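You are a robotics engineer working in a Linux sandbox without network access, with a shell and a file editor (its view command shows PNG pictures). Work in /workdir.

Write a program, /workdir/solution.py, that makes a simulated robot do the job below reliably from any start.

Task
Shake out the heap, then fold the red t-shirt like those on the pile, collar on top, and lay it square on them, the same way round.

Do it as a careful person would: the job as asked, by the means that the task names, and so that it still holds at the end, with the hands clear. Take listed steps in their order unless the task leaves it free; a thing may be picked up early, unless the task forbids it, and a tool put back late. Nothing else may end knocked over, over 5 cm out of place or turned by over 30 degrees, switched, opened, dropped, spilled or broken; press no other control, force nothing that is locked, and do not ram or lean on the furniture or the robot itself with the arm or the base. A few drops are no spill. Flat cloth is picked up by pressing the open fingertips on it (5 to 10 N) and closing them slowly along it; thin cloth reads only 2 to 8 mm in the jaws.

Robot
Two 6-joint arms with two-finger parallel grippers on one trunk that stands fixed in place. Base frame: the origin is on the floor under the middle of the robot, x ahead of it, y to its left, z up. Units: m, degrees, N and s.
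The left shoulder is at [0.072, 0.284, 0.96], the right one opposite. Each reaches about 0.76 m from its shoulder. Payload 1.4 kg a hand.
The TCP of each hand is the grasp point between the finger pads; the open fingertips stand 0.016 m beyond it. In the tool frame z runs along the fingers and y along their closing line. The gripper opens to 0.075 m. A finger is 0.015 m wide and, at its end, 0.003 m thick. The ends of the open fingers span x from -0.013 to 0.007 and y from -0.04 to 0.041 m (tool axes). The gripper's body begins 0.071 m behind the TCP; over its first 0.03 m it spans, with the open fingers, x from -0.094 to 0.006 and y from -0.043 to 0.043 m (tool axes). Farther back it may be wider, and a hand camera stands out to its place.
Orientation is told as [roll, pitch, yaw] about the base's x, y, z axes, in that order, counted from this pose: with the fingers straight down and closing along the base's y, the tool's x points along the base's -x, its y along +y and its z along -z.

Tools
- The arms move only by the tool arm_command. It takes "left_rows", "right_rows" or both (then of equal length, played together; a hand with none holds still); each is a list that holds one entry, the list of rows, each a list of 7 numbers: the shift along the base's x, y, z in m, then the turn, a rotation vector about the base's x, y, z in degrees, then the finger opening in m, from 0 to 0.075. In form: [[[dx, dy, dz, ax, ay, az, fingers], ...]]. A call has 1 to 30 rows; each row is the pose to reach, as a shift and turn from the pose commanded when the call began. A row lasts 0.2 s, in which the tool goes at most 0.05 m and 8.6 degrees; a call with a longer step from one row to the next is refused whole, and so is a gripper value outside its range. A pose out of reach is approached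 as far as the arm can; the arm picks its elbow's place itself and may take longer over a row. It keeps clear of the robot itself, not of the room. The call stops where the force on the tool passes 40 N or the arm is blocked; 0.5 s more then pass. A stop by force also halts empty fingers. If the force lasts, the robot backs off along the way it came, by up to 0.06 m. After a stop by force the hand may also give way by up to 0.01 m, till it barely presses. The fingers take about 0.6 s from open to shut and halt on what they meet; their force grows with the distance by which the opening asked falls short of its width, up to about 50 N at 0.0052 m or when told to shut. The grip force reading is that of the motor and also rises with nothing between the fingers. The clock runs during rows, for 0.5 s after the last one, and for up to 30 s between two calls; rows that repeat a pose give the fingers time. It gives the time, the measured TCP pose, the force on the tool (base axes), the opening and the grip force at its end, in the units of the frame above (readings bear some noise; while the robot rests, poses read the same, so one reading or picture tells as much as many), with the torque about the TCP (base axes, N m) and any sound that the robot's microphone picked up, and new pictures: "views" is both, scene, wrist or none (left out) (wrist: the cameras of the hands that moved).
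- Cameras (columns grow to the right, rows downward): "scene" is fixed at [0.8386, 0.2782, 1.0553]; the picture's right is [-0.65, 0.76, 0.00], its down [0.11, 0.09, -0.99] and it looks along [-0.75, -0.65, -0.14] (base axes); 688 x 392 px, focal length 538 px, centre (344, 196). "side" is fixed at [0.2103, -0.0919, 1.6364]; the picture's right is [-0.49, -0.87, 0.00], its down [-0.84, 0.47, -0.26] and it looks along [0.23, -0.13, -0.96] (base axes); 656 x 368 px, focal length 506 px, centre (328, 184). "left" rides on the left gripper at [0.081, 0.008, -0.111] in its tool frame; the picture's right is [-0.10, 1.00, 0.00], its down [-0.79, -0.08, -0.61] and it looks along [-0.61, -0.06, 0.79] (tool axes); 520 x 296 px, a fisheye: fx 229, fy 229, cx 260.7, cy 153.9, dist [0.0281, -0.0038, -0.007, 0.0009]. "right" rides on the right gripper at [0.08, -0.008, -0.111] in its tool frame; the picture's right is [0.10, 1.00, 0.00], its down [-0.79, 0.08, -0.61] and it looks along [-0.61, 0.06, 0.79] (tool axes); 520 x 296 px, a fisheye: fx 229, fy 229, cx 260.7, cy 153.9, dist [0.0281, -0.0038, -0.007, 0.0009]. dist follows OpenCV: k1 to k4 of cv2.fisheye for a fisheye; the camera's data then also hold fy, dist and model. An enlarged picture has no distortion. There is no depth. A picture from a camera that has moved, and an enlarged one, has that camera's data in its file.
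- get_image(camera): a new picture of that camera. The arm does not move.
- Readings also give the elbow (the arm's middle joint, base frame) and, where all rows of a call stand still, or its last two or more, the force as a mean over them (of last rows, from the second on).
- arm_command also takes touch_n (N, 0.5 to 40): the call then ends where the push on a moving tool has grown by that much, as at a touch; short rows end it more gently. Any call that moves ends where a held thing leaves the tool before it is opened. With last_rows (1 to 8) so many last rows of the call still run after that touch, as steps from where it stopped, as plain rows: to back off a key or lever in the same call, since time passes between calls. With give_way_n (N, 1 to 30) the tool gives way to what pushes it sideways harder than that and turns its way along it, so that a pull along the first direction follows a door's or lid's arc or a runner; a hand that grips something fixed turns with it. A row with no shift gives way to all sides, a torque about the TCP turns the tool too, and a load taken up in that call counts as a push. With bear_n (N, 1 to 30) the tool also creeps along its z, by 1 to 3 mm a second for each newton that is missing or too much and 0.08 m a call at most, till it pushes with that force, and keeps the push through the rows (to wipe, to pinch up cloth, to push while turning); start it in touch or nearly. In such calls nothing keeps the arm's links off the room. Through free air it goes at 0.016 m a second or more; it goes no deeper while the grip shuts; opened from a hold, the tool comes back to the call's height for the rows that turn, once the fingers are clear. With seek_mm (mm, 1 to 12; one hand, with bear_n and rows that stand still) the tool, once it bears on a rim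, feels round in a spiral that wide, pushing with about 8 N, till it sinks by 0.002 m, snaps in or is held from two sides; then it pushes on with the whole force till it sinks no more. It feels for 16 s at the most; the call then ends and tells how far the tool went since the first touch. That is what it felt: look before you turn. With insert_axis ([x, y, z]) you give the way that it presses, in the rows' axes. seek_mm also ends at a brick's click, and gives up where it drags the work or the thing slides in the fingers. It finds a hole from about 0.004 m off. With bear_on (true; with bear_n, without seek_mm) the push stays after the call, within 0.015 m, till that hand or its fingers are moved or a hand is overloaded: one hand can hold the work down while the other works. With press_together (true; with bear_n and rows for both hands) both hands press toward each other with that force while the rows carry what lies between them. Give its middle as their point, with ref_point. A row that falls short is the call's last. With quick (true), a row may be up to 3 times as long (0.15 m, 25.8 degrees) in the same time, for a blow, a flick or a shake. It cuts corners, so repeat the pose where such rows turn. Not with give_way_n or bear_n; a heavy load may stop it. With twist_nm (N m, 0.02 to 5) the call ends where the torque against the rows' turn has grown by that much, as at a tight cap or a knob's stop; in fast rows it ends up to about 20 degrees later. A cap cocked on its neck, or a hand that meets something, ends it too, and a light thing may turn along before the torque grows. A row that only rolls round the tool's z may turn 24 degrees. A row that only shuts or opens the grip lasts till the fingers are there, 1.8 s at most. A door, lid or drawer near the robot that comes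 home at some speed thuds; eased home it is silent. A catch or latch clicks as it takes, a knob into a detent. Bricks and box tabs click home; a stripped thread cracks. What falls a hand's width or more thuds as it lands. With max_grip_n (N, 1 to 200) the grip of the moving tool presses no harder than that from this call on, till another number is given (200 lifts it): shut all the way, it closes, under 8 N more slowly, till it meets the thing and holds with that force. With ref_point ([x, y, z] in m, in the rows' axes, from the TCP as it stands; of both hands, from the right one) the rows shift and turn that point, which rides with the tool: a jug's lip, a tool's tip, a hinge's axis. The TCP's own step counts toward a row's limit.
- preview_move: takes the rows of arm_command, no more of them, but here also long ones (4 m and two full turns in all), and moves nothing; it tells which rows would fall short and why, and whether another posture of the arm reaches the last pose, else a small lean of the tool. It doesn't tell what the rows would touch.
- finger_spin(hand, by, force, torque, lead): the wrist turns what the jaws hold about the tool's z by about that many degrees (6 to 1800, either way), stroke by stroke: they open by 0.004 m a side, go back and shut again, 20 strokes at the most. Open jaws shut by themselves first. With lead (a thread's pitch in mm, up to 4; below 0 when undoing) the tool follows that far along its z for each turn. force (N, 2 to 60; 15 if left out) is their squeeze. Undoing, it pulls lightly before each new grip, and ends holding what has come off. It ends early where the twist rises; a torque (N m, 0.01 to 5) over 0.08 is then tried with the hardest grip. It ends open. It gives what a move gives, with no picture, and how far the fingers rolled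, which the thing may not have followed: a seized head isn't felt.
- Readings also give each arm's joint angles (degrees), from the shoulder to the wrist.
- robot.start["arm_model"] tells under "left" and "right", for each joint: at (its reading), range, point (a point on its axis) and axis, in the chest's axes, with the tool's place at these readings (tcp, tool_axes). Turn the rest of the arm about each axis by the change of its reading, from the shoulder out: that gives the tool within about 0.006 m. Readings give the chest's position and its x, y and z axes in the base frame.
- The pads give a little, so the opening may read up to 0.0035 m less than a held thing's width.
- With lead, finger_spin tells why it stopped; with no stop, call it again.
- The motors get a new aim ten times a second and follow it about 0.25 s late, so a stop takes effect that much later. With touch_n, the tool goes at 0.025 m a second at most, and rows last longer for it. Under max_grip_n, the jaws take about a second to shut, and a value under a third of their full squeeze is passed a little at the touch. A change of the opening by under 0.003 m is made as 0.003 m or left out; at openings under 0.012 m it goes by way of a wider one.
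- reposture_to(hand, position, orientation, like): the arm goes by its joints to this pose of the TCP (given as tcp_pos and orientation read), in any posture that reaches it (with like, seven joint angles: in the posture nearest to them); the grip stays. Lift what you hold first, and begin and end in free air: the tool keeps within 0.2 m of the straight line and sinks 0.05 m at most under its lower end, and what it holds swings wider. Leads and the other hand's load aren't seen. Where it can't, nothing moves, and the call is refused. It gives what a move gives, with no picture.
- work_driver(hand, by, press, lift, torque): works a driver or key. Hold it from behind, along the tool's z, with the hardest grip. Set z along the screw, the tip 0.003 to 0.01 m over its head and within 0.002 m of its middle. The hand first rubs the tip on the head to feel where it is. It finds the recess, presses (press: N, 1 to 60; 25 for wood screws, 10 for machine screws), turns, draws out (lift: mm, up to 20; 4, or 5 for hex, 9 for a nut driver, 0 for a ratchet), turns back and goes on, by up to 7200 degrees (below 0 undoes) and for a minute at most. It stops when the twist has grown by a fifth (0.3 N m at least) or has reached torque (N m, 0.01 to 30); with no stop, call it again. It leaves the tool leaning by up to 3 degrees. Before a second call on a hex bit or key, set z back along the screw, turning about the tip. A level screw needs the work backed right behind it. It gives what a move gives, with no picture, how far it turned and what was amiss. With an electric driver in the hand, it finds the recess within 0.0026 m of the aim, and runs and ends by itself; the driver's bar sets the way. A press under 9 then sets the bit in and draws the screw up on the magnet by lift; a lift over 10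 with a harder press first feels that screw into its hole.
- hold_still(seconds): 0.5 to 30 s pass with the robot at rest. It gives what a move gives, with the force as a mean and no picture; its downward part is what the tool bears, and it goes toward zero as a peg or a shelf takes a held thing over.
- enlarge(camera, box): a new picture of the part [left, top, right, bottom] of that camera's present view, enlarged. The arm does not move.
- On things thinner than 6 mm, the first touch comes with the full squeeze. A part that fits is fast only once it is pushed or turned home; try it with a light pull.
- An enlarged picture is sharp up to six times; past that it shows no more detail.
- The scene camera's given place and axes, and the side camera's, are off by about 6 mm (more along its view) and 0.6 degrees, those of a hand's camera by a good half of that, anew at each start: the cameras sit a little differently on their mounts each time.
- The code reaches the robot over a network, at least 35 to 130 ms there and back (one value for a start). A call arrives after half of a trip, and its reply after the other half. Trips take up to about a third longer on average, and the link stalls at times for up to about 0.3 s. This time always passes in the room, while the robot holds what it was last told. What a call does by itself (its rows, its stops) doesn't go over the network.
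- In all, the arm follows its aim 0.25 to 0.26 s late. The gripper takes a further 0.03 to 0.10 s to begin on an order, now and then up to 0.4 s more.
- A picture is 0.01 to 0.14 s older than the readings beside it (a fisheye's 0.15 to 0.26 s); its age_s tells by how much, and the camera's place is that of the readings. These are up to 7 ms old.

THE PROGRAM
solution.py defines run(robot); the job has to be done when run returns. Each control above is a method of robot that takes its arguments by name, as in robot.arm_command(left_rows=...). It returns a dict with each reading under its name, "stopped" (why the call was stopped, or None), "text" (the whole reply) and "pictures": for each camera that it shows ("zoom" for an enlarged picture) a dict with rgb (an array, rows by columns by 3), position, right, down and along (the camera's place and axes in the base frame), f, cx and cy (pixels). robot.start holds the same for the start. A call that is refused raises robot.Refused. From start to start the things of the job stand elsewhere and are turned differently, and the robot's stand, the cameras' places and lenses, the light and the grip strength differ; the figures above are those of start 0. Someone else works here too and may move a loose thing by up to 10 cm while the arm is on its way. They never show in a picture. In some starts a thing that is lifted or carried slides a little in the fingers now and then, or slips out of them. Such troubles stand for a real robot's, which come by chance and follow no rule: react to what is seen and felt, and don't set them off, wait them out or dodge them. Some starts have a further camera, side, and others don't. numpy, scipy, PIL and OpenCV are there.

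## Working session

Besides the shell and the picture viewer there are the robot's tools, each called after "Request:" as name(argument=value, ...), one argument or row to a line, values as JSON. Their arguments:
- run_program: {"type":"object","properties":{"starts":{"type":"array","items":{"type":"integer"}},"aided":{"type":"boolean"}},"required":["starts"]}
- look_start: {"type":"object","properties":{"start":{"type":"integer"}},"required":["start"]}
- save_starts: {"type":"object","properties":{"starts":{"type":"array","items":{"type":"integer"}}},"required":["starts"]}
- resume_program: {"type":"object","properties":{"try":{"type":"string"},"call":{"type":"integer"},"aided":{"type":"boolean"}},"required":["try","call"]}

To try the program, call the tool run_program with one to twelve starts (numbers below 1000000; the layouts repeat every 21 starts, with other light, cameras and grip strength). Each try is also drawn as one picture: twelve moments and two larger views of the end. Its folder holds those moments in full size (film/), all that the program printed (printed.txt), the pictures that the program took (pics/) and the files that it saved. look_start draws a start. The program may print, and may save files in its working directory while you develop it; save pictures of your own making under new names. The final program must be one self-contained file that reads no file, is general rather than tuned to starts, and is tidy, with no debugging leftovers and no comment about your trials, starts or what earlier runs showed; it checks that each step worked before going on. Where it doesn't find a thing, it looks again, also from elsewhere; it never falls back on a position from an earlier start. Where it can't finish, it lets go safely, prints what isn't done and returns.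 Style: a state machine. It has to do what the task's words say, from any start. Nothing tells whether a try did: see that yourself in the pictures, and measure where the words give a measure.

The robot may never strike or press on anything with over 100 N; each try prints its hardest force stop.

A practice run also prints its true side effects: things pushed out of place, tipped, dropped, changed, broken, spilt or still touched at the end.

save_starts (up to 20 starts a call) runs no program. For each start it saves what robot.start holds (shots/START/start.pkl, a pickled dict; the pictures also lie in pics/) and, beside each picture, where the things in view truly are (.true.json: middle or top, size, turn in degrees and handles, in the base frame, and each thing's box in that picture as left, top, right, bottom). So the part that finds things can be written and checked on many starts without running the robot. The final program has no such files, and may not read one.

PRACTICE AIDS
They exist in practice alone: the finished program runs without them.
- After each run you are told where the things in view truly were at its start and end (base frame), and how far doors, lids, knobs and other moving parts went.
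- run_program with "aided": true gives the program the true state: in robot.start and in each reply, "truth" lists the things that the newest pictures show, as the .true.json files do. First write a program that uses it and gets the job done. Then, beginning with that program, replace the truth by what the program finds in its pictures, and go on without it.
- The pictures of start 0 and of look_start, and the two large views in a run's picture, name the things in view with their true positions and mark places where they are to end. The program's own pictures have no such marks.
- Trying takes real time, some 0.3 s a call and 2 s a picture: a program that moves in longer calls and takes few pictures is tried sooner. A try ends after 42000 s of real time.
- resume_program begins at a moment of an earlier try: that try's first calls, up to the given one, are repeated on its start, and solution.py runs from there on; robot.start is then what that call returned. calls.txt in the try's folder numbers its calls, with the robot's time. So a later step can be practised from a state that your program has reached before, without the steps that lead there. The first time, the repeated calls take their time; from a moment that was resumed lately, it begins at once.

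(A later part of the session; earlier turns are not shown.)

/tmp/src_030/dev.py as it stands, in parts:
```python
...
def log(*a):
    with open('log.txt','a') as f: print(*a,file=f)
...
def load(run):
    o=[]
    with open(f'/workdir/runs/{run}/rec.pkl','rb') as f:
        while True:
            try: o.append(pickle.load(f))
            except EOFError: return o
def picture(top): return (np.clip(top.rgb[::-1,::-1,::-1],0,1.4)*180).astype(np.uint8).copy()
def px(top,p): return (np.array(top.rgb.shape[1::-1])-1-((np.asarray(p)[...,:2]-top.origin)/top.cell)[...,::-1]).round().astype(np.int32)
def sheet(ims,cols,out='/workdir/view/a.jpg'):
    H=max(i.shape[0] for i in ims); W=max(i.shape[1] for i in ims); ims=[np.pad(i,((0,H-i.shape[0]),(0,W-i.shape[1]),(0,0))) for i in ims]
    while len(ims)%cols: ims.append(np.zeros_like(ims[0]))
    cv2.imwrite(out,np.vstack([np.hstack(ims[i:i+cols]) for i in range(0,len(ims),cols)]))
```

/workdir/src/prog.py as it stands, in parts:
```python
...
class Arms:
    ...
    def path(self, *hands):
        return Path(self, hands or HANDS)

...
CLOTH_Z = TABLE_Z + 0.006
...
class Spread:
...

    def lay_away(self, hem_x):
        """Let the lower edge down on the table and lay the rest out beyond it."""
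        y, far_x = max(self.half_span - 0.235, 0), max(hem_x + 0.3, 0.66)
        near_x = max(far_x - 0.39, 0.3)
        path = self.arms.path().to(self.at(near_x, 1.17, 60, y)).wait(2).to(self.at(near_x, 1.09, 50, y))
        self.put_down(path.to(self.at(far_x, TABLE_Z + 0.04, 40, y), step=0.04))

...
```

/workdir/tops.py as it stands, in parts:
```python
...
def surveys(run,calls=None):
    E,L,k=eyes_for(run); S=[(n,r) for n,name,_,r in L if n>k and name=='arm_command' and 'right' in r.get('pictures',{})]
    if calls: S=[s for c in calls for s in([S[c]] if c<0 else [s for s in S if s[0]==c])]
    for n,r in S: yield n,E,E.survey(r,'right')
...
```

View /workdir/view/a.jpg

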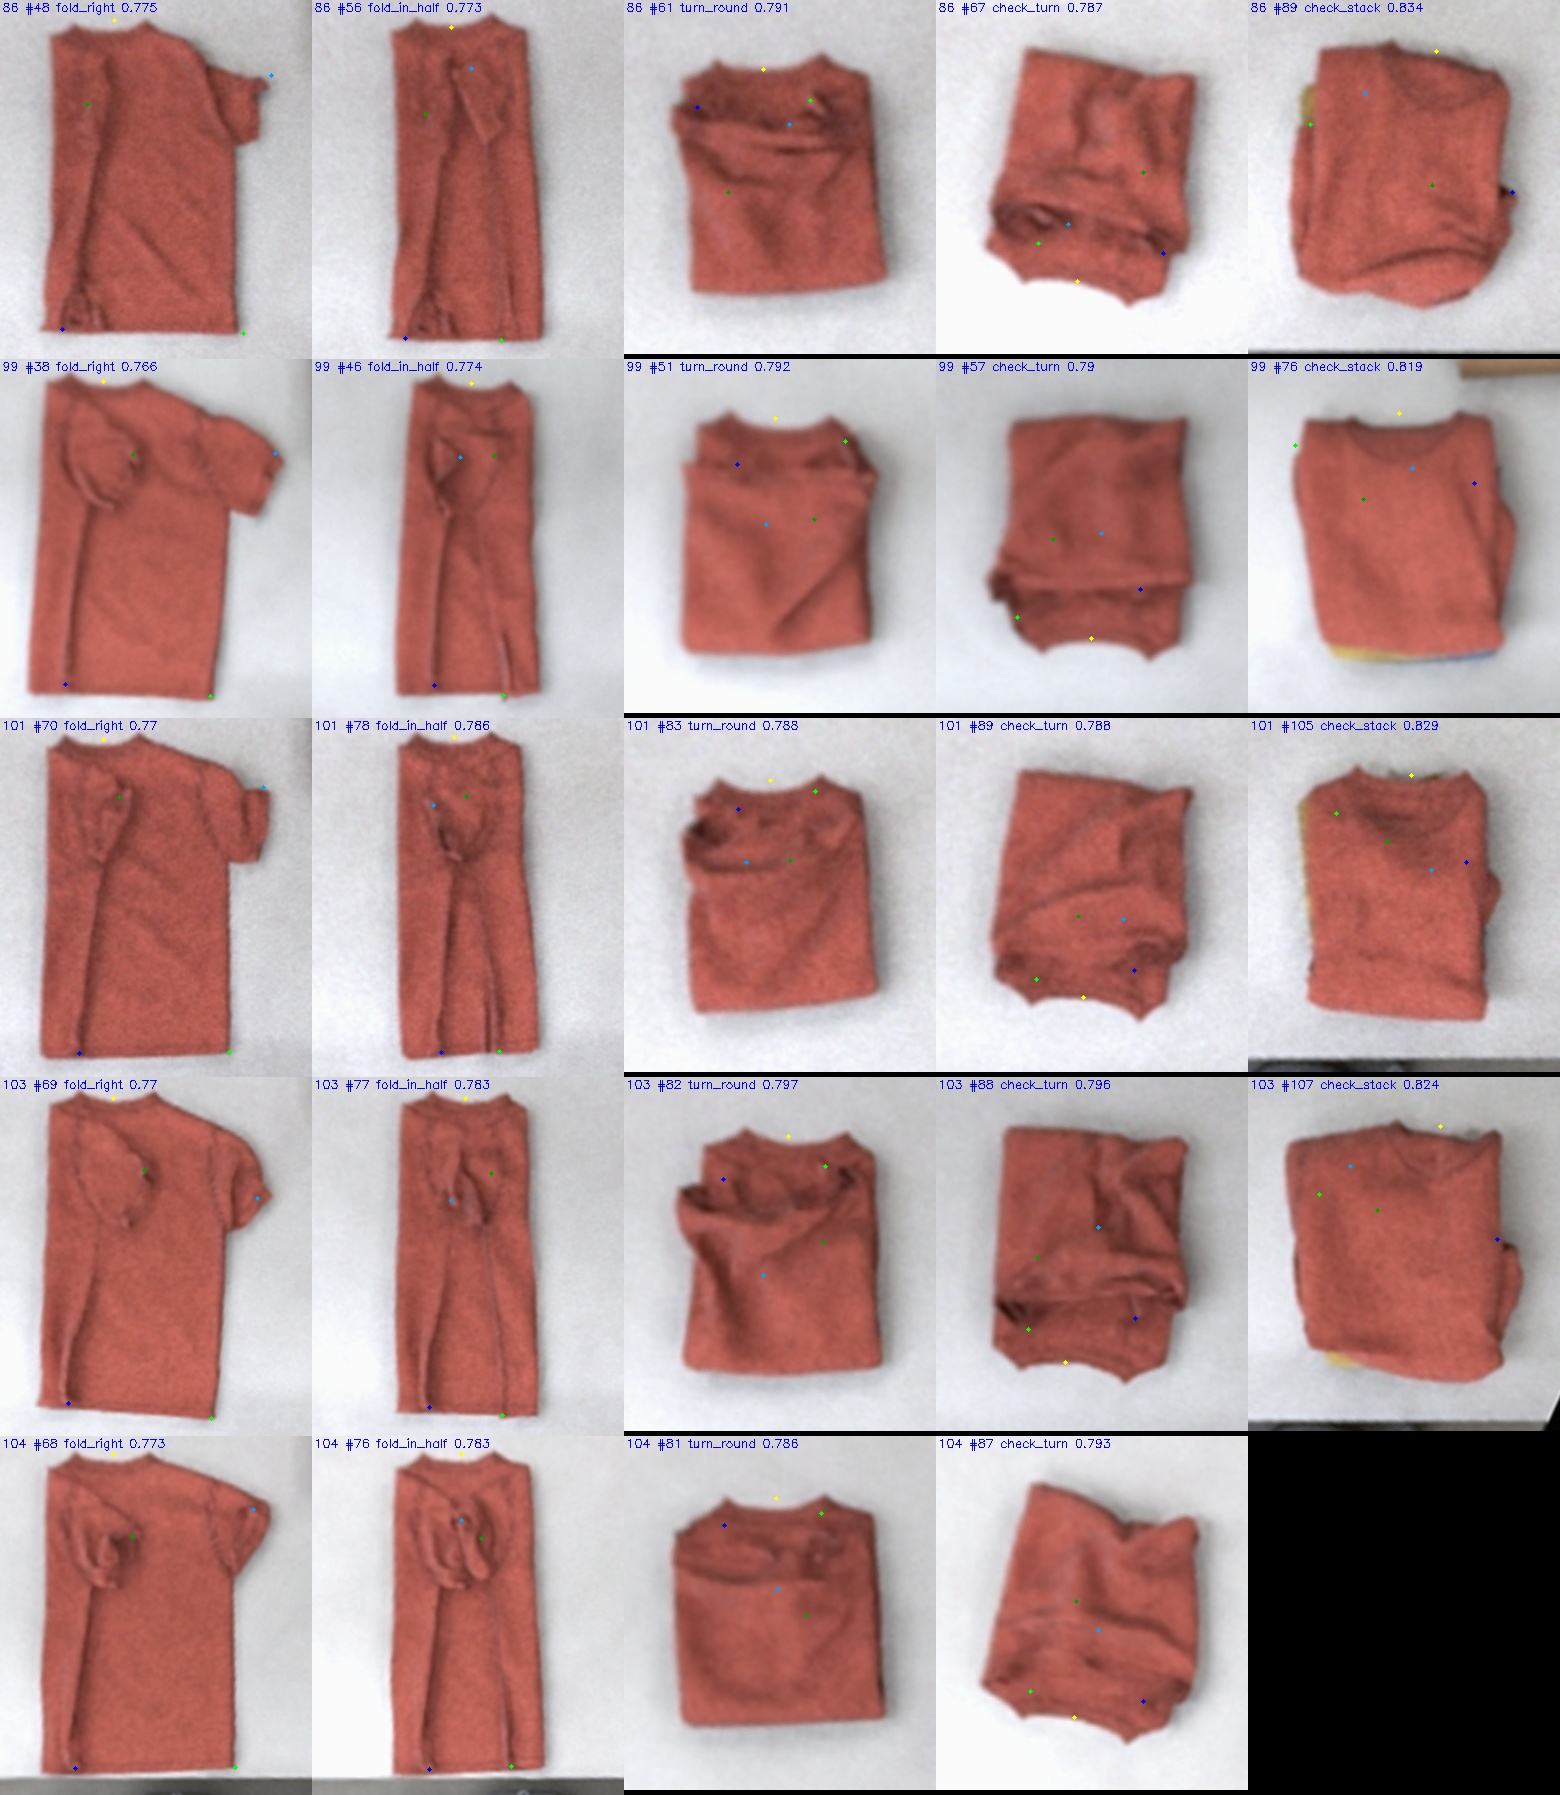

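```bash
cd /workdir; for s in 86 93 94 98 99 101 102 103 104; do echo $s $(awk '/== fold_in_half/{c=1} c&&/widths/{print; n++} n==2{exit}' runs/030_start$s/log.txt); done; for s in 86 93; do echo == $s; awk '/== return_pile/{c++} /== return_tray/{c=0} c>=1' runs/030_start$s/log.txt | grep -v "cardboard" | cut -c1-190 | head -48; done
```

```text
86 widths 1 [0.099, 0.094, 0.086, 0.085, 0.082, 0.081] widths -1 [0.102, 0.103, 0.102, 0.102, 0.097, 0.097]
93 widths 1 [0.1, 0.1, 0.1, 0.098, 0.095, 0.095] widths -1 [0.103, 0.099, 0.094, 0.087, 0.087, 0.089]
94 widths 1 [0.099, 0.099, 0.097, 0.097, 0.089, 0.081] widths -1 [0.103, 0.107, 0.107, 0.103, 0.093, 0.085]
98
99 widths 1 [0.095, 0.095, 0.092, 0.089, 0.086, 0.085] widths -1 [0.094, 0.089, 0.088, 0.084, 0.082, 0.081]
101 widths 1 [0.092, 0.092, 0.088, 0.085, 0.083, 0.079] widths -1 [0.092, 0.092, 0.09, 0.087, 0.085, 0.088]
102 widths 1 [0.1, 0.099, 0.098, 0.096, 0.088, 0.084] widths -1 [0.103, 0.107, 0.106, 0.1, 0.088, 0.078]
103 widths 1 [0.093, 0.093, 0.093, 0.093, 0.091, 0.089] widths -1 [0.093, 0.093, 0.089, 0.087, 0.081, 0.081]
104 widths 1 [0.1, 0.1, 0.097, 0.093, 0.091, 0.089] widths -1 [0.1, 0.1, 0.099, 0.097, 0.095, 0.096]
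== 86
== return_pile call 101 t 370 min 124
#102 t371.0 5s | r [ 0.425 -0.174  1.352] F[-1  0 -4] w0.0 g40 
     truth red [0.391, -0.229, 0.792] [[0.438, -0.173, 0.792], [0.348, -0.335, 0.742], [0.427, -0.249, 0.783], [0.463, -0.206, 0.782]] [0.537, -0.247, 0.783] 0.33 0.822
    find_stack . . -> Box([ 0.417 -0.233  1.417] [0.238 0.184])
    plan_slide Box([ 0.417 -0.233  1.417] [0.199 0.174]) [  0.559  -0.837 -31.654] [0.014 0.014 7.   ] . . -> ([  0.016   0.087 -90.    180.   ], [  0.353  -0.476 -54.266])
  > push . [  0.016   0.087 -90.    180.   ] [ 0.417 -0.233  1.417] [  0.353  -0.476 -54.266]
#103 t375.4 11s | r [ 0.431 -0.086  0.766] F[-2 -1  1] w74.8 g0 
#104 t376.4 4s | r [ 0.431 -0.121  0.76 ] F[ 6  7 -1] w74.8 g0 
#105 t381.6 152s | r [ 0.411 -0.397  0.868] F[ 6 -1 -2] w74.8 g0 
== return_pile call 105 t 382 min 127
#106 t385.2 19s | r [ 0.418 -0.448  1.347] F[1 1 1] w0.0 g40 
     truth red [0.347, -0.418, 0.792] [[0.42, -0.432, 0.792], [0.246, -0.429, 0.727], [0.346, -0.462, 0.783], [0.402, -0.472, 0.782]] [0.403, -0.556, 0.783] 0.33 0.82
    find_stack . . -> Box([ 0.38  -0.447 30.051] [0.223 0.241])
    plan_slide Box([  0.38   -0.447 -59.949] [0.199 0.174]) [  0.559  -0.837 -31.654] [0.014 0.014 7.   ] . . -> ([-0.099  0.016  0.     0.   ], [  0.436  -0.574 -80.804])
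  > push . [-0.099  0.016  0.     0.   ] [  0.38   -0.447 -59.949] [  0.436  -0.574 -80.804]
#107 t391.1 28s | r [ 0.329 -0.295  0.767] F[ 1 -1  3] w75.1 g0 
#108 t392.1 22s | r [ 0.341 -0.326  0.764] F[-2  1  1] w75.1 g0 
#109 t396.1 108s | r [ 0.435 -0.41   0.878] F[ 0 -1 -2] w75.1 g0 
== return_pile call 109 t 396 min 130
#110 t401.3 15s | r [ 0.406 -0.481  1.35 ] F[1 0 2] w0.0 g41 
     truth red [0.413, -0.541, 0.792] [[0.47, -0.588, 0.792], [0.309, -0.489, 0.742], [0.391, -0.579, 0.783], [0.434, -0.615, 0.782]] [0.394, -0.688, 0.783] 0.33 0.819
    find_stack . . -> Box([ 0.435 -0.584 -0.256] [0.217 0.239])
    plan_slide Box([  0.435  -0.584 -90.256] [0.199 0.174]) [  0.559  -0.837 -31.654] [0.014 0.014 7.   ] . . -> ([-0.099 -0.027 -0.     0.   ], [  0.559  -0.836 -31.754])
  > push . [-0.099 -0.027 -0.     0.   ] [  0.435  -0.584 -90.256] [  0.559  -0.836 -31.754]
#111 t407.6 32s | r [ 0.424 -0.427  0.768] F[0 0 2] w74.8 g0 
#112 t408.6 31s | r [ 0.421 -0.459  0.767] F[-5  2  2] w74.8 g0 
#113 t413.8 169s | r [ 0.423 -0.77   0.877] F[ 0  1 -2] w74.8 g0 
== return_pile call 113 t 414 min 134
#114 t417.8 13s | r [ 0.363 -0.544  1.349] F[ 2 -2  4] w0.0 g41 
     truth red [0.55, -0.848, 0.791] [[0.621, -0.828, 0.792], [0.448, -0.904, 0.742], [0.568, -0.888, 0.783], [0.623, -0.872, 0.782]] [0.661, -0.946, 0.783] 0.33 0.819
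    find_stack . . -> Box([ 0.594 -0.868 58.198] [0.232 0.228])
    plan_slide Box([  0.594  -0.868 -31.802] [0.199 0.174]) [  0.559  -0.837 -31.654] [0.014 0.014 7.   ] . . -> None
return_pile: the pile cannot be pushed to its place
#115 t419.6 5s | l [0.361 0.352 1.219] F[-1  0 -6] w30.0 g0 | r [ 0.344 -0.535  1.354] F[1 0 4] w30.0 g0 
== return_pile call 115 t 420 min 134
#116 t420.8 5s | r [ 0.361 -0.542  1.352] F[-1  0 -3] w0.0 g40 
     truth red [0.55, -0.848, 0.791] [[0.621, -0.828, 0.792], [0.448, -0.904, 0.742], [0.568, -0.888, 0.783], [0.623, -0.872, 0.782]] [0.661, -0.946, 0.783] 0.33 0.819
    find_stack . . -> Box([ 0.593 -0.865 57.81 ] [0.233 0.227])
    plan_slide Box([  0.593  -0.865 -32.19 ] [0.199 0.174]) [  0.559  -0.837 -31.654] [0.014 0.014 7.   ] . . -> None
== 93
== return_pile call 91 t 336 min 124
#92 t340.0 10s | r [ 0.432 -0.171  1.349] F[-1  1 -2] w0.0 g44 
     truth red [0.427, 0.05, 0.754] [[0.518, 0.094, 0.742], [0.444, -0.072, 0.749], [0.474, 0.029, 0.751], [0.437, 0.141, 0.748]] [0.544, -0.007, 0.742] 0.38 0.795
    find_pile . . -> Box([ 0.426 -0.227  5.432] [0.206 0.174])
    plan_slide Box([ 0.426 -0.227  5.432] [0.208 0.174]) [  0.616  -0.713 -23.477] [0.014 0.014 7.   ] . . -> ([ -0.001   0.087 -90.    180.   ], [  0.426  -0.515 -37.102])
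  > push . [ -0.001   0.087 -90.    180.   ] [ 0.426 -0.227  5.432] [  0.426  -0.515 -37.102]
#93 t344.5 21s | r [ 0.414 -0.087  0.771] F[-1 -3  1] w74.5 g0 
#94 t345.5 34s | r [ 0.415 -0.122  0.763] F[ 5  5 -1] w74.5 g0 
#95 t350.8 54s | r [ 0.46 -0.4   0.88] F[6 0 0] w74.5 g0 
== return_pile call 95 t 351 min 126
#96 t354.4 9s | r [ 0.426 -0.449  1.353] F[ 0  0 -1] w0.0 g45 
     truth red [0.427, 0.038, 0.752] [[0.519, 0.088, 0.742], [0.448, -0.084, 0.743], [0.474, 0.02, 0.749], [0.437, 0.139, 0.747]] [0.546, -0.014, 0.742] 0.39 0.793
    find_pile . . -> Box([ 0.402 -0.464 54.861] [0.221 0.212])
    plan_slide Box([  0.402  -0.464 -35.139] [0.208 0.174]) [  0.616  -0.713 -23.477] [0.014 0.014 7.   ] . . -> ([-0.046 -0.087 90.     0.   ], [  0.484  -0.407 -70.266])
  > push . [-0.046 -0.087 90.     0.   ] [  0.402  -0.464 -35.139] [  0.484  -0.407 -70.266]
#97 t359.0 10s | r [ 0.288 -0.553  0.768] F[0 0 1] w75.0 g0 
#98 t360.0 3s | r [ 0.306 -0.527  0.766] F[ 0 -1  2] w75.0 g0 
#99 t362.8 9s | r [ 0.331 -0.409  0.877] F[ 1  0 -3] w75.0 g0 
== return_pile call 99 t 363 min 127
#100 t366.6 10s | r [ 0.45  -0.344  1.351] F[ 0 -1 -1] w0.0 g45 
     truth red [0.427, 0.038, 0.752] [[0.519, 0.088, 0.742], [0.448, -0.084, 0.743], [0.474, 0.02, 0.749], [0.437, 0.139, 0.747]] [0.546, -0.014, 0.742] 0.39 0.793
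    find_pile . . -> Box([ 0.482 -0.392 19.176] [0.174 0.22 ])
    plan_slide Box([  0.482  -0.392 -70.824] [0.208 0.174]) [  0.616  -0.713 -23.477] [0.014 0.014 7.   ] . . -> ([-0.104  0.003  0.     0.   ], [  0.522  -0.505 -79.431])
  > push . [-0.104  0.003  0.     0.   ] [  0.482  -0.392 -70.824] [  0.522  -0.505 -79.431]
#101 t373.2 14s | r [ 0.441 -0.237  0.77 ] F[1 0 2] w74.8 g0 
#102 t374.2 3s | r [ 0.451 -0.265  0.767] F[0 1 1] w74.8 g0 
#103 t377.0 9s | r [ 0.5   -0.34   0.878] F[ 4  0 -2] w74.8 g0 
== return_pile call 103 t 377 min 128
#104 t382.5 13s | r [ 0.439 -0.408  1.348] F[2 0 2] w0.0 g44 
     truth red [0.427, 0.038, 0.752] [[0.519, 0.088, 0.742], [0.448, -0.084, 0.743], [0.474, 0.02, 0.749], [0.437, 0.139, 0.747]] [0.546, -0.014, 0.742] 0.39 0.793
    find_pile . . -> Box([ 0.509 -0.501  7.94 ] [0.174 0.226])
    plan_slide Box([  0.509  -0.501 -82.06 ] [0.208 0.174]) [  0.616  -0.713 -23.477] [0.014 0.014 7.   ] . . -> ([-0.104 -0.019 -0.     0.   ], [  0.616  -0.713 -23.535])
  > push . [-0.104 -0.019 -0.     0.   ] [  0.509  -0.501 -82.06 ] [  0.616  -0.713 -23.535]
#105 t388.8 14s | r [ 0.478 -0.344  0.771] F[-2 -1  2] w75.0 g0 
#106 t389.9 3s | r [ 0.485 -0.372  0.771] F[-3  2  3] w75.0 g0 
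#107 t395.1 22s | r [ 0.467 -0.659  0.879] F[-1  1 -3] w75.0 g0 
== return_pile call 107 t 395 min 128
#108 t399.1 10s | r [ 0.405 -0.489  1.349] F[-1 -1 -2] w0.0 g44 
     truth red [0.427, 0.038, 0.752] [[0.519, 0.088, 0.742], [0.448, -0.084, 0.743], [0.474, 0.02, 0.749], [0.437, 0.139, 0.747]] [0.546, -0.014, 0.742] 0.39 0.793
    find_pile . . -> Box([ 0.592 -0.655 56.747] [0.177 0.294])
    plan_slide Box([  0.592  -0.655 -33.253] [0.208 0.174]) [  0.616  -0.713 -23.477] [0.014 0.014 7.   ] . . -> ([-0.104  0.029 -0.     0.   ], [  0.63   -0.707 -26.879])
  > push . [-0.104  0.029 -0.     0.   ] [  0.592  -0.655 -33.253] [  0.63   -0.707 -26.879]
#109 t404.1 12s | r [ 0.486 -0.542  0.78 ] F[-2  1  6] w74.8 g0 
#110 t405.2 5s | r [ 0.515 -0.557  0.781] F[-6  4  4] w74.8 g0 
#111 t408.0 11s | r [ 0.504 -0.598  0.878] F[ 1  1 -2] w74.8 g0 
== return_pile call 111 t 408 min 129
#112 t412.3 11s | r [ 0.413 -0.481  1.345] F[ 3 -1  5] w0.0 g45 
     truth red [0.427, 0.038, 0.752] [[0.519, 0.088, 0.742], [0.448, -0.084, 0.743], [0.474, 0.02, 0.749], [0.437, 0.139, 0.747]] [0.546, -0.014, 0.742] 0.39 0.793
```

```bash
cd /workdir; ls runs/030_start86 runs/030_start86/pics | head -30; ls runs | tail -30 | tr '\n' ' '; cat /tmp/e2.py; python3 - <<'E'
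import sys; sys.path.insert(0,'src')
from dev import *
L=load('030_start99')
for n,name,kw,r in L[::-1]:
    T=r.get('truth',[])
    if any(t['name'].startswith('folded') for t in T):
        for t in T: print(n,t)
        break
E
```

```text
runs/030_start86:
calls.txt
film
film.png
log.txt
pics
printed.txt
rec.pkl
solution.py

runs/030_start86/pics:
000_left.json
000_left.png
000_right.json
000_right.png
000_scene.json
000_scene.png
000_side.json
000_side.png
001_left.json
001_left.png
001_right.json
001_right.png
003_left.json
003_left.png
003_right.json
003_right.png
009_right.json
009_right.png
010_right.json
028_start49 028_start50 028_start52 028_start54 028_start55 028_start60 029_start63 029_start64 029_start66 029_start67 029_start70 029_start71 029_start73 029_start75 029_start76 029_start77 029_start79 029_start81 030_start101 030_start102 030_start103 030_start104 030_start86 030_start89 030_start90 030_start93 030_start94 030_start95 030_start98 030_start99 import sys; sys.path.insert(0,'/workdir/src')
from dev import *
run=sys.argv[1]
for s in sys.argv[2].split(','):
    R=f'{run}_start{s}'; txt=open(f'/workdir/runs/{R}/log.txt').read().split('\n'); L=load(R); print('---',s); last=None
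    for l in txt:
        if l.startswith('==') and l.split()[1] in('fold_left','fold_right','fold_in_half','turn_round','check_turn','check_stack'):
            n=int(l.split()[3])+1
            t=next((t for t in L[n][3].get('truth',[]) if t['name'].startswith('red')),None) if n<len(L) else None
            if t:
                c=np.array(t['corners']); print(l.split()[1],n,'top',t['top_z'],'mid z',t['centre'][2],'corner z',c[:,2],'sides',np.linalg.norm((c-np.roll(c,1,0))[:,:2],axis=1),'hem/shoulder',np.array(t['own_corners'])[:,2])
89 {'name': 'red t-shirt', 'centre': [0.545, -0.738, 0.794], 'corners': [[0.683, -0.786, 0.774], [0.639, -0.618, 0.787], [0.431, -0.682, 0.8], [0.46, -0.849, 0.805]], 'top_z': 0.817, 'own_corners': [[0.606, -0.618, 0.772], [0.609, -0.795, 0.788], [0.569, -0.695, 0.795], [0.609, -0.734, 0.782]], 'lies_open': 0.31, 'neck': [0.658, -0.712, 0.762]}
89 {'name': 'folded yellow t-shirt', 'centre': [0.538, -0.737, 0.771], 'size': [0.189, 0.229, 0.021], 'yaw': -75.0, 'tilt': 0, 'foot_top_z': [0.761, 0.782]}
89 {'name': 'folded blue t-shirt', 'centre': [0.538, -0.731, 0.75], 'size': [0.189, 0.229, 0.021], 'yaw': -76.0, 'tilt': 0, 'foot_top_z': [0.738, 0.762]}
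89 {'name': 'cardboard flat', 'centre': [0.739, -0.371, 0.767], 'size': [0.26, 0.2, 0.055], 'yaw': -177.0, 'tilt': 0, 'foot_top_z': [0.74, 0.795]}
```

```bash
cd /workdir; awk '/== inspect_shirt/{c++} c>=1&&c<=3' runs/030_start98/log.txt | grep -v "cardboard\|folded" | cut -c1-420 | head -34; echo; awk '/== inspect_shirt/{c++} c>=1&&c<=4' runs/030_start89/log.txt | grep -v "cardboard\|folded\|truth" | cut -c1-220 | head -44
```

```text
== inspect_shirt call 6 t 30 min 1
#7 t31.4 4s | r [ 0.451 -0.273  1.342] F[3 0 4] w0.0 g44 
     truth red [0.294, -0.377, 0.774] [[0.36, -0.376, 0.742], [0.313, -0.373, 0.742], [0.265, -0.283, 0.741], [0.343, -0.45, 0.741]] [0.221, -0.377, 0.747] 0.19 0.857
    find_cloth . . -> area 0.026 len 0.186 hem 0.00
#8 t33.5 5s | r [ 0.405 -0.49   1.341] F[2 0 4] w0.0 g45 
     truth red [0.294, -0.377, 0.774] [[0.36, -0.376, 0.742], [0.313, -0.373, 0.742], [0.265, -0.283, 0.741], [0.343, -0.45, 0.741]] [0.221, -0.377, 0.747] 0.19 0.857
    find_cloth . . -> area 0.025 len 0.186 hem 0.00
  >> shake_by_ends .
#9 t39.3 13s | l [ 0.211 -0.306  0.817] F[ 1 -1  0] w30.1 g0 | r [ 0.376 -0.45   0.81 ] F[ 1 -2  1] w30.1 g0 
     truth red [0.294, -0.377, 0.774] [[0.36, -0.376, 0.742], [0.313, -0.373, 0.742], [0.265, -0.283, 0.741], [0.343, -0.45, 0.741]] [0.221, -0.377, 0.747] 0.19 0.857
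    offset left [ 0.213 -0.312  0.742] [-0.002 -0.   ]
    offset right [ 0.377 -0.448  0.742] [0.004 0.   ]
#10 t40.8 10s | l [ 0.209 -0.309  0.796] F[ 1 -2  0] w30.1 g0 | r [ 0.383 -0.452  0.773] F[0 0 2] w30.1 g0  left hand out of reach, approached as far as the arm can: row 3 (row 3: the arm would meet the robot's body; short by 0.011 m and 0.0 degrees)
inspect_shirt: left hand out of reach, approached as far as the arm can: row 3 (row 3: the arm would meet the robot's body; short by 0.011 m and 0.0 degrees)
#11 t42.3 27s | l [ 0.209 -0.307  0.791] F[ 2 -3  0] w30.1 g0 | r [ 0.376 -0.448  0.79 ] F[ 2 -2 -1] w30.1 g0  left hand out of reach, approached as far as the arm can: row 4 (row 4: the arm would meet the robot's body; short by 0.021 m and 0.0 degrees)
freeing the hands: left hand out of reach, approached as far as the arm can: row 4 (row 4: the arm would meet the robot's body; short by 0.021 m and 0.0 degrees)
#12 t44.3 16s | l [ 0.206 -0.281  0.902] F[-1  1  0] w30.1 g0 | r [ 0.375 -0.447  0.904] F[ 0  1 -1] w30.1 g0 
== inspect_shirt call 14 t 46 min 3
#15 t51.3 13s | l [0.381 0.344 1.211] F[2 0 3] w0.0 g44 | r [ 0.407 -0.484  1.347] F[ 0 -1  1] w0.0 g45 
     truth red [0.294, -0.377, 0.774] [[0.36, -0.376, 0.742], [0.313, -0.373, 0.742], [0.265, -0.283, 0.741], [0.343, -0.45, 0.741]] [0.221, -0.377, 0.747] 0.19 0.857
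    find_cloth . . -> area 0.025 len 0.186 hem 0.00
  >> shake_by_ends .
#16 t56.8 14s | l [ 0.209 -0.293  0.838] F[ 1 -4 -1] w30.1 g0 | r [ 0.376 -0.467  0.838] F[ 1  0 -1] w30.1 g0 stopped in row 24 (left hand): the arm was blocked (arm near the robot's body); the commanded pose is now the measured one stops so far: 1 stopped in row 24 (left hand): the arm was blocked (arm near the robot's body); the commanded pose is now the measured one
     truth red [0.294, -0.377, 0.774] [[0.36, -0.376, 0.742], [0.313, -0.373, 0.742], [0.265, -0.283, 0.741], [0.343, -0.45, 0.741]] [0.221, -0.377, 0.747] 0.19 0.857
inspect_shirt: stopped in row 24 (left hand): the arm was blocked (arm near the robot's body); the commanded pose is now the measured one
#17 t59.0 5s | l [ 0.207 -0.272  0.969] F[-2  5 -1] w30.1 g0 | r [ 0.379 -0.467  0.952] F[ 2 -1 -1] w30.1 g0  stops so far: 1
== inspect_shirt call 17 t 59 min 3
#18 t64.0 13s | l [0.383 0.341 1.228] F[3 0 5] w0.0 g44 | r [ 0.41  -0.487  1.349] F[-1 -1 -2] w0.0 g45  stops so far: 1
     truth red [0.294, -0.377, 0.774] [[0.36, -0.376, 0.742], [0.313, -0.373, 0.742], [0.265, -0.283, 0.741], [0.343, -0.45, 0.741]] [0.221, -0.377, 0.747] 0.19 0.857
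    find_cloth . . -> area 0.025 len 0.188 hem 0.00
  >> shake_by_ends .
#19 t69.8 13s | l [ 0.211 -0.308  0.829] F[0 1 0] w30.1 g0 | r [ 0.38  -0.452  0.818] F[ 1 -1  1] w30.1 g0  stops so far: 1
     truth red [0.294, -0.377, 0.774] [[0.36, -0.376, 0.742], [0.313, -0.373, 0.742], [0.265, -0.283, 0.741], [0.343, -0.45, 0.741]] [0.221, -0.377, 0.747] 0.19 0.857
    offset left [ 0.213 -0.312  0.742] [-0.002 -0.   ]

== inspect_shirt call 6 t 29 min 1
#7 t30.2 4s | r [ 0.451 -0.271  1.348] F[-2  0 -6] w0.0 g43 
    find_cloth . . -> area 0.025 len 0.182 hem 0.00
  >> shake_by_ends .
#8 t35.3 11s | l [ 0.323 -0.229  0.809] F[-3  5  0] w30.0 g0 | r [ 0.49  -0.374  0.815] F[ 0 -1  0] w30.0 g0 
    offset left [ 0.322 -0.243  0.742] [-0.005 -0.008]
    offset right [ 0.484 -0.376  0.742] [0.011 0.   ]
#9 t37.7 23s | l [ 0.321 -0.246  0.761] F[0 2 4] w30.0 g0 | r [ 0.502 -0.375  0.757] F[ 0 -1  4] w30.0 g0 
#10 t41.0 94s | l [ 0.316 -0.232  0.767] F[-1  4 -1] w2.6 g55 | r [ 0.493 -0.37   0.78 ] F[ 0  0 -1] w0.0 g43 
inspect_shirt: the right hand caught no cloth
#11 t43.1 43s | l [ 0.309 -0.213  0.879] F[-3  6 -2] w29.8 g0 | r [ 0.496 -0.372  0.897] F[ 0  0 -1] w30.0 g0 
== inspect_shirt call 11 t 43 min 4
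#12 t48.0 12s | l [0.373 0.358 1.204] F[0 0 2] w0.0 g42 | r [ 0.451 -0.256  1.344] F[2 0 2] w0.0 g42 
    find_cloth . . -> area 0.026 len 0.186 hem 0.00
  >> shake_by_ends .
#13 t53.3 11s | l [ 0.317 -0.219  0.807] F[-2  6  1] w30.0 g0 | r [ 0.486 -0.376  0.815] F[0 0 1] w30.0 g0 
    offset left [ 0.317 -0.234  0.742] [-0.002 -0.007]
    offset right [ 0.48  -0.378  0.742] [ 0.009 -0.002]
#14 t55.8 30s | l [ 0.32  -0.235  0.759] F[-3  4  5] w30.0 g0 | r [ 0.497 -0.378  0.757] F[-1  0  2] w30.0 g0 
#15 t68.4 277s | l [ 0.315 -0.223  0.769] F[ 2 -4 -2] w2.9 g55 | r [ 0.489 -0.375  0.781] F[ 0  0 -2] w0.0 g0 
inspect_shirt: the right hand caught no cloth
#16 t70.5 44s | l [ 0.306 -0.205  0.881] F[-3  5 -2] w29.8 g0 | r [ 0.491 -0.374  0.894] F[-7  1 -3] w30.0 g0 
== inspect_shirt call 16 t 70 min 10
#17 t75.4 12s | l [0.372 0.357 1.205] F[ 0 -1 -2] w0.0 g39 | r [ 0.452 -0.254  1.345] F[ 1 -1  0] w0.0 g42 
    find_cloth . . -> area 0.026 len 0.196 hem 0.00
  >> shake_by_ends .
#18 t80.8 11s | l [ 0.313 -0.214  0.807] F[-2  6  0] w30.0 g0 | r [ 0.484 -0.375  0.816] F[0 0 0] w30.0 g0 
    offset left [ 0.313 -0.229  0.742] [-0.001 -0.01 ]
    offset right [ 0.478 -0.376  0.742] [ 0.011 -0.002]
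#19 t83.4 27s | l [ 0.314 -0.229  0.759] F[1 1 5] w30.0 g0 | r [ 0.496 -0.376  0.757] F[-1  0  3] w30.0 g0 
#20 t96.2 369s | l [ 0.307 -0.22   0.768] F[ 2 -4 -1] w2.9 g55 | r [ 0.49  -0.371  0.781] F[ 0  0 -2] w0.0 g43 
inspect_shirt: the right hand caught no cloth
#21 t98.2 88s | l [ 0.302 -0.207  0.895] F[-2  3  1] w30.0 g0 | r [ 0.492 -0.374  0.895] F[ 6 -1  0] w30.0 g0 
== inspect_shirt call 21 t 98 min 19
#22 t103.0 29s | l [0.374 0.357 1.204] F[1 1 2] w0.0 g42 | r [ 0.45  -0.251  1.345] F[2 1 3] w0.0 g42 
    find_cloth . . -> area 0.027 len 0.204 hem 0.00
  >> shake_by_ends .
#23 t108.3 17s | l [ 0.313 -0.207  0.806] F[-3  5  0] w30.0 g0 | r [ 0.484 -0.372  0.816] F[-1  0  1] w30.0 g0 
    offset left [ 0.313 -0.224  0.742] [ 0.002 -0.008]
    offset right [ 0.478 -0.374  0.742] [ 0.007 -0.002]
#24 t110.8 77s | l [ 0.319 -0.226  0.761] F[-2  6  5] w30.0 g0 | r [ 0.492 -0.374  0.758] F[-4  1  4] w30.0 g0 
#25 t123.6 849s | l [ 0.313 -0.215  0.768] F[-1  2 -2] w3.6 g55 | r [ 0.485 -0.371  0.78 ] F[-3  1 -1] w1.9 g56 
#26 t127.0 204s | l [0.455 0.12  1.26 ] F[ 1 -1 -1] w3.4 g55 | r [ 0.445 -0.123  1.266] F[-2 -3 -5] w1.7 g55 
#27 t127.8 30s | l [0.455 0.142 1.261] F[ 2 -2  2] w3.4 g55 | r [ 0.449 -0.14   1.267] F[2 2 3] w1.7 g55 
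```

```bash
cd /workdir; cat > /tmp/h1.py <<'E'
import sys,os,re; sys.path.insert(0,'/workdir')
from tops import *
ims=[]
for R in sys.argv[1].split(','):
    run,s=R.split(':'); R=f'{run}_start{s}'; txt=open(f'/workdir/runs/{R}/log.txt').read().split('\n'); n=0; call=None; pts=[]; nxt=None; lay=False
    for l in txt:
        if l.startswith('#'): n=int(l[1:].split()[0])
        if 'find_cloth' in l and not lay: call=n; pts=[]
        if 'find_cloth' in l and lay: nxt=n; break
        if ' offset ' in l: v=[float(x) for x in re.findall(r'-?\d+\.\d*',l)]; pts.append((v[:2],v[-2:]))
        if 'lay_away' in l: lay=True
    L=load(R)
    for n,E,v in surveys(R,[call,nxt] if nxt else [call]):
        t=next((t for t in L[n][3].get('truth',[]) if t['name'].startswith('red')),None); x,y=t['centre'][:2]; w=.14 if n==call else .29
        top=E.top(v,CLOTH_Z,(x-w,x+w,y-w,y+w),2*w/196); im=picture(top)
        for c,col in zip(t['own_corners']+[t['neck']],((0,255,0),(255,0,0),(0,160,0),(255,160,0),(0,255,255))): cv2.circle(im,tuple(px(top,c)),2,col,-1)
        if n==call:
            for p,o in pts: cv2.drawMarker(im,tuple(px(top,p)),(255,255,255),0,7); cv2.drawMarker(im,tuple(px(top,np.add(p,o))),(0,0,0),1,5)
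        cv2.putText(im,f"{s}({int(s)%21}) {x:.2f},{y:.2f} {t['lies_open']}",(2,11),0,.38,(255,0,0),1); ims.append(im[:196,:196])
    if not nxt: ims.append(ims[-1]*0)
sheet(ims,8)
E
cp /tmp/h1.py tools_tmp/; python3 /tmp/h1.py 029:63,029:64,029:66,029:67,029:70,029:71,029:73,029:75,029:76,029:77,029:79,029:81,030:86,030:89,030:90,030:93,030:94,030:95,030:98,030:99,030:101,030:102,030:103,030:104
```

```text
(no output)
```

View /workdir/view/a.jpg

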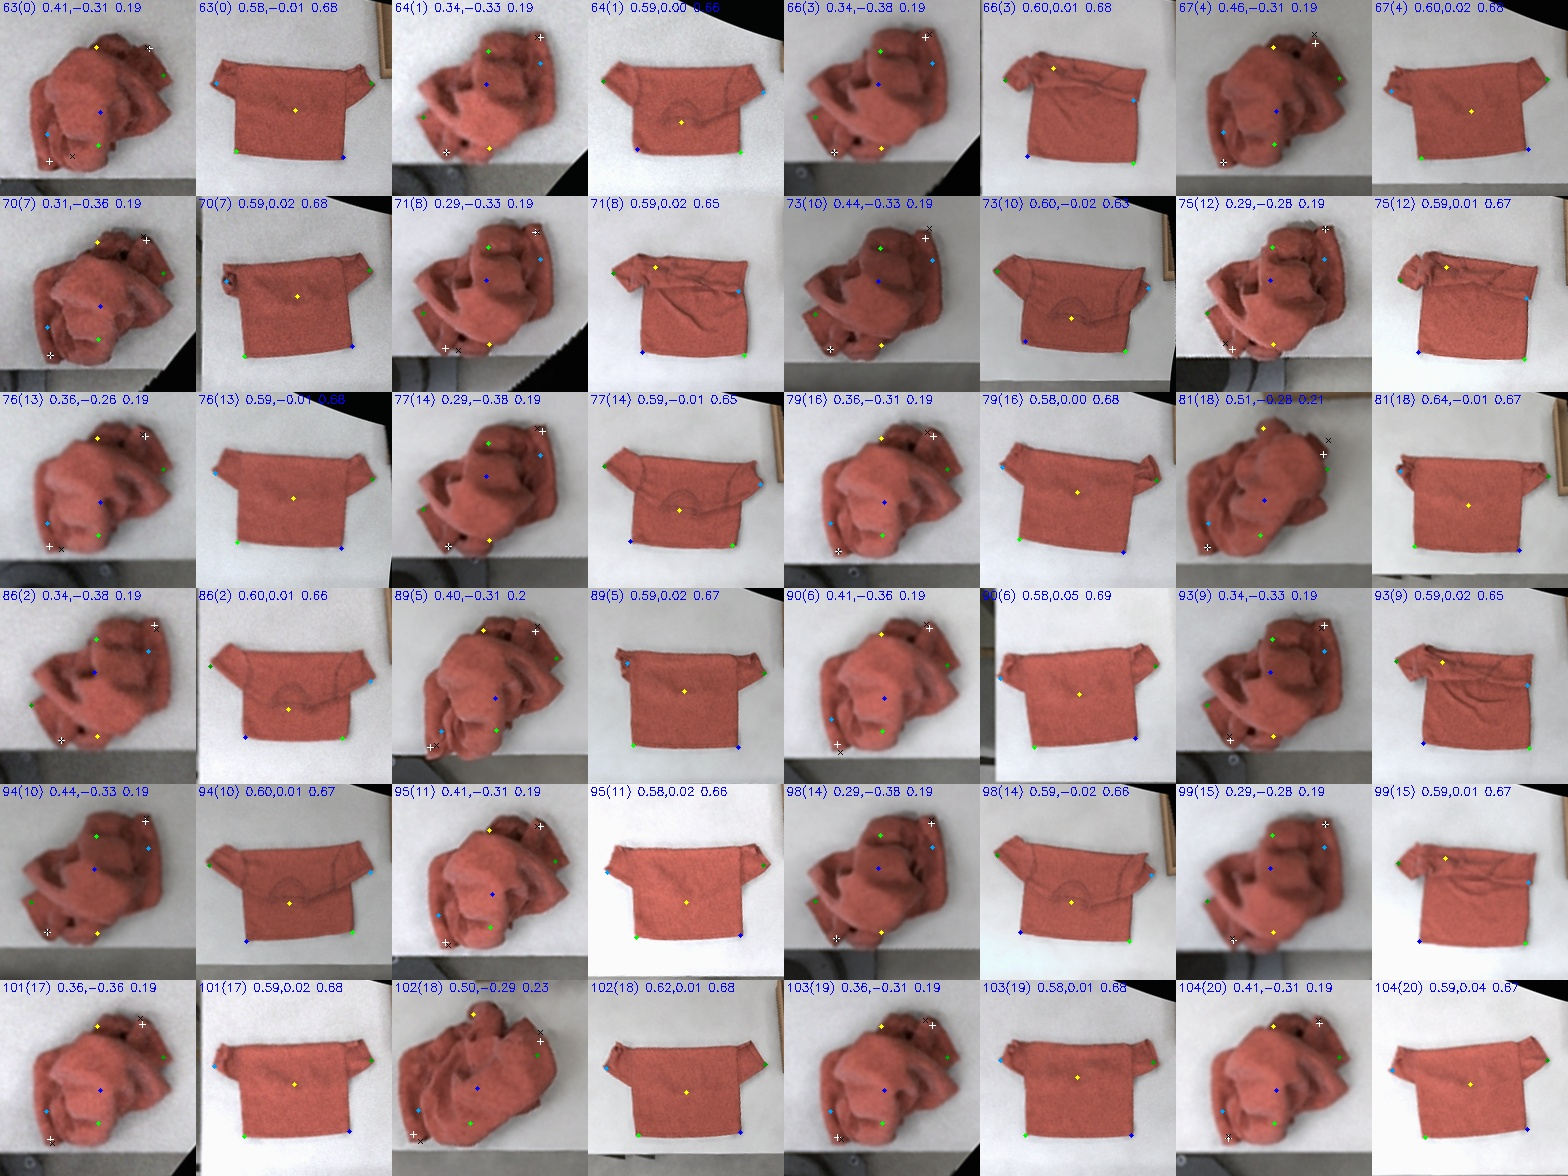

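```bash
cd /workdir; grep -l "" runs/02[7-9]*/log.txt runs/030*/log.txt | wc -l; for f in runs/02[7-9]*/log.txt runs/030*/log.txt; do awk -v f=$f '/^==/{st=$2} /^  >/{st2=$2} /^#/&&/left the tool|slid|slip/{print f, st, st2, substr($0,1,250)}' $f; done | sed 's/runs.//; s/.log.txt//' | cut -c1-260
```

```text
48
027_start35 park_tray slide_tray #20 t69.6 7s | r [ 0.691 -0.31   1.028] F[ 0  0 -1] w25.3 g0 stopped in row 5 (right hand): the held thing left the tool; the commanded pose is now the measured one stops so far: 2, the hardest at 40 N stopped in row 5 (right h
029_start63 inspect_shirt shake_by_ends #63 t209.3 58s | l [0.528 0.203 1.19 ] F[ 2  0 -2] w0.0 g38 | r [ 0.522 -0.202  1.193] F[ 1  2 -2] w3.8 g50 stopped in row 6 (left hand): the held thing left the tool; the commanded pose is now the measured one stopped i
030_start93 check_stack lay_on_pile #76 t282.9 174s | l [ 0.341 -0.119  0.783] F[0 1 2] w13.8 g0 | r [ 0.334 -0.301  0.802] F[0 1 2] w13.8 g6 stopped in row 4 (right hand): the held thing left the tool; the commanded pose is now the measured one stopped in row
```

```bash
cd /workdir; python3 seq.py 030 89,90,95,102 9 3 2>&1 | tail -3
```

```text
(no output)
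```

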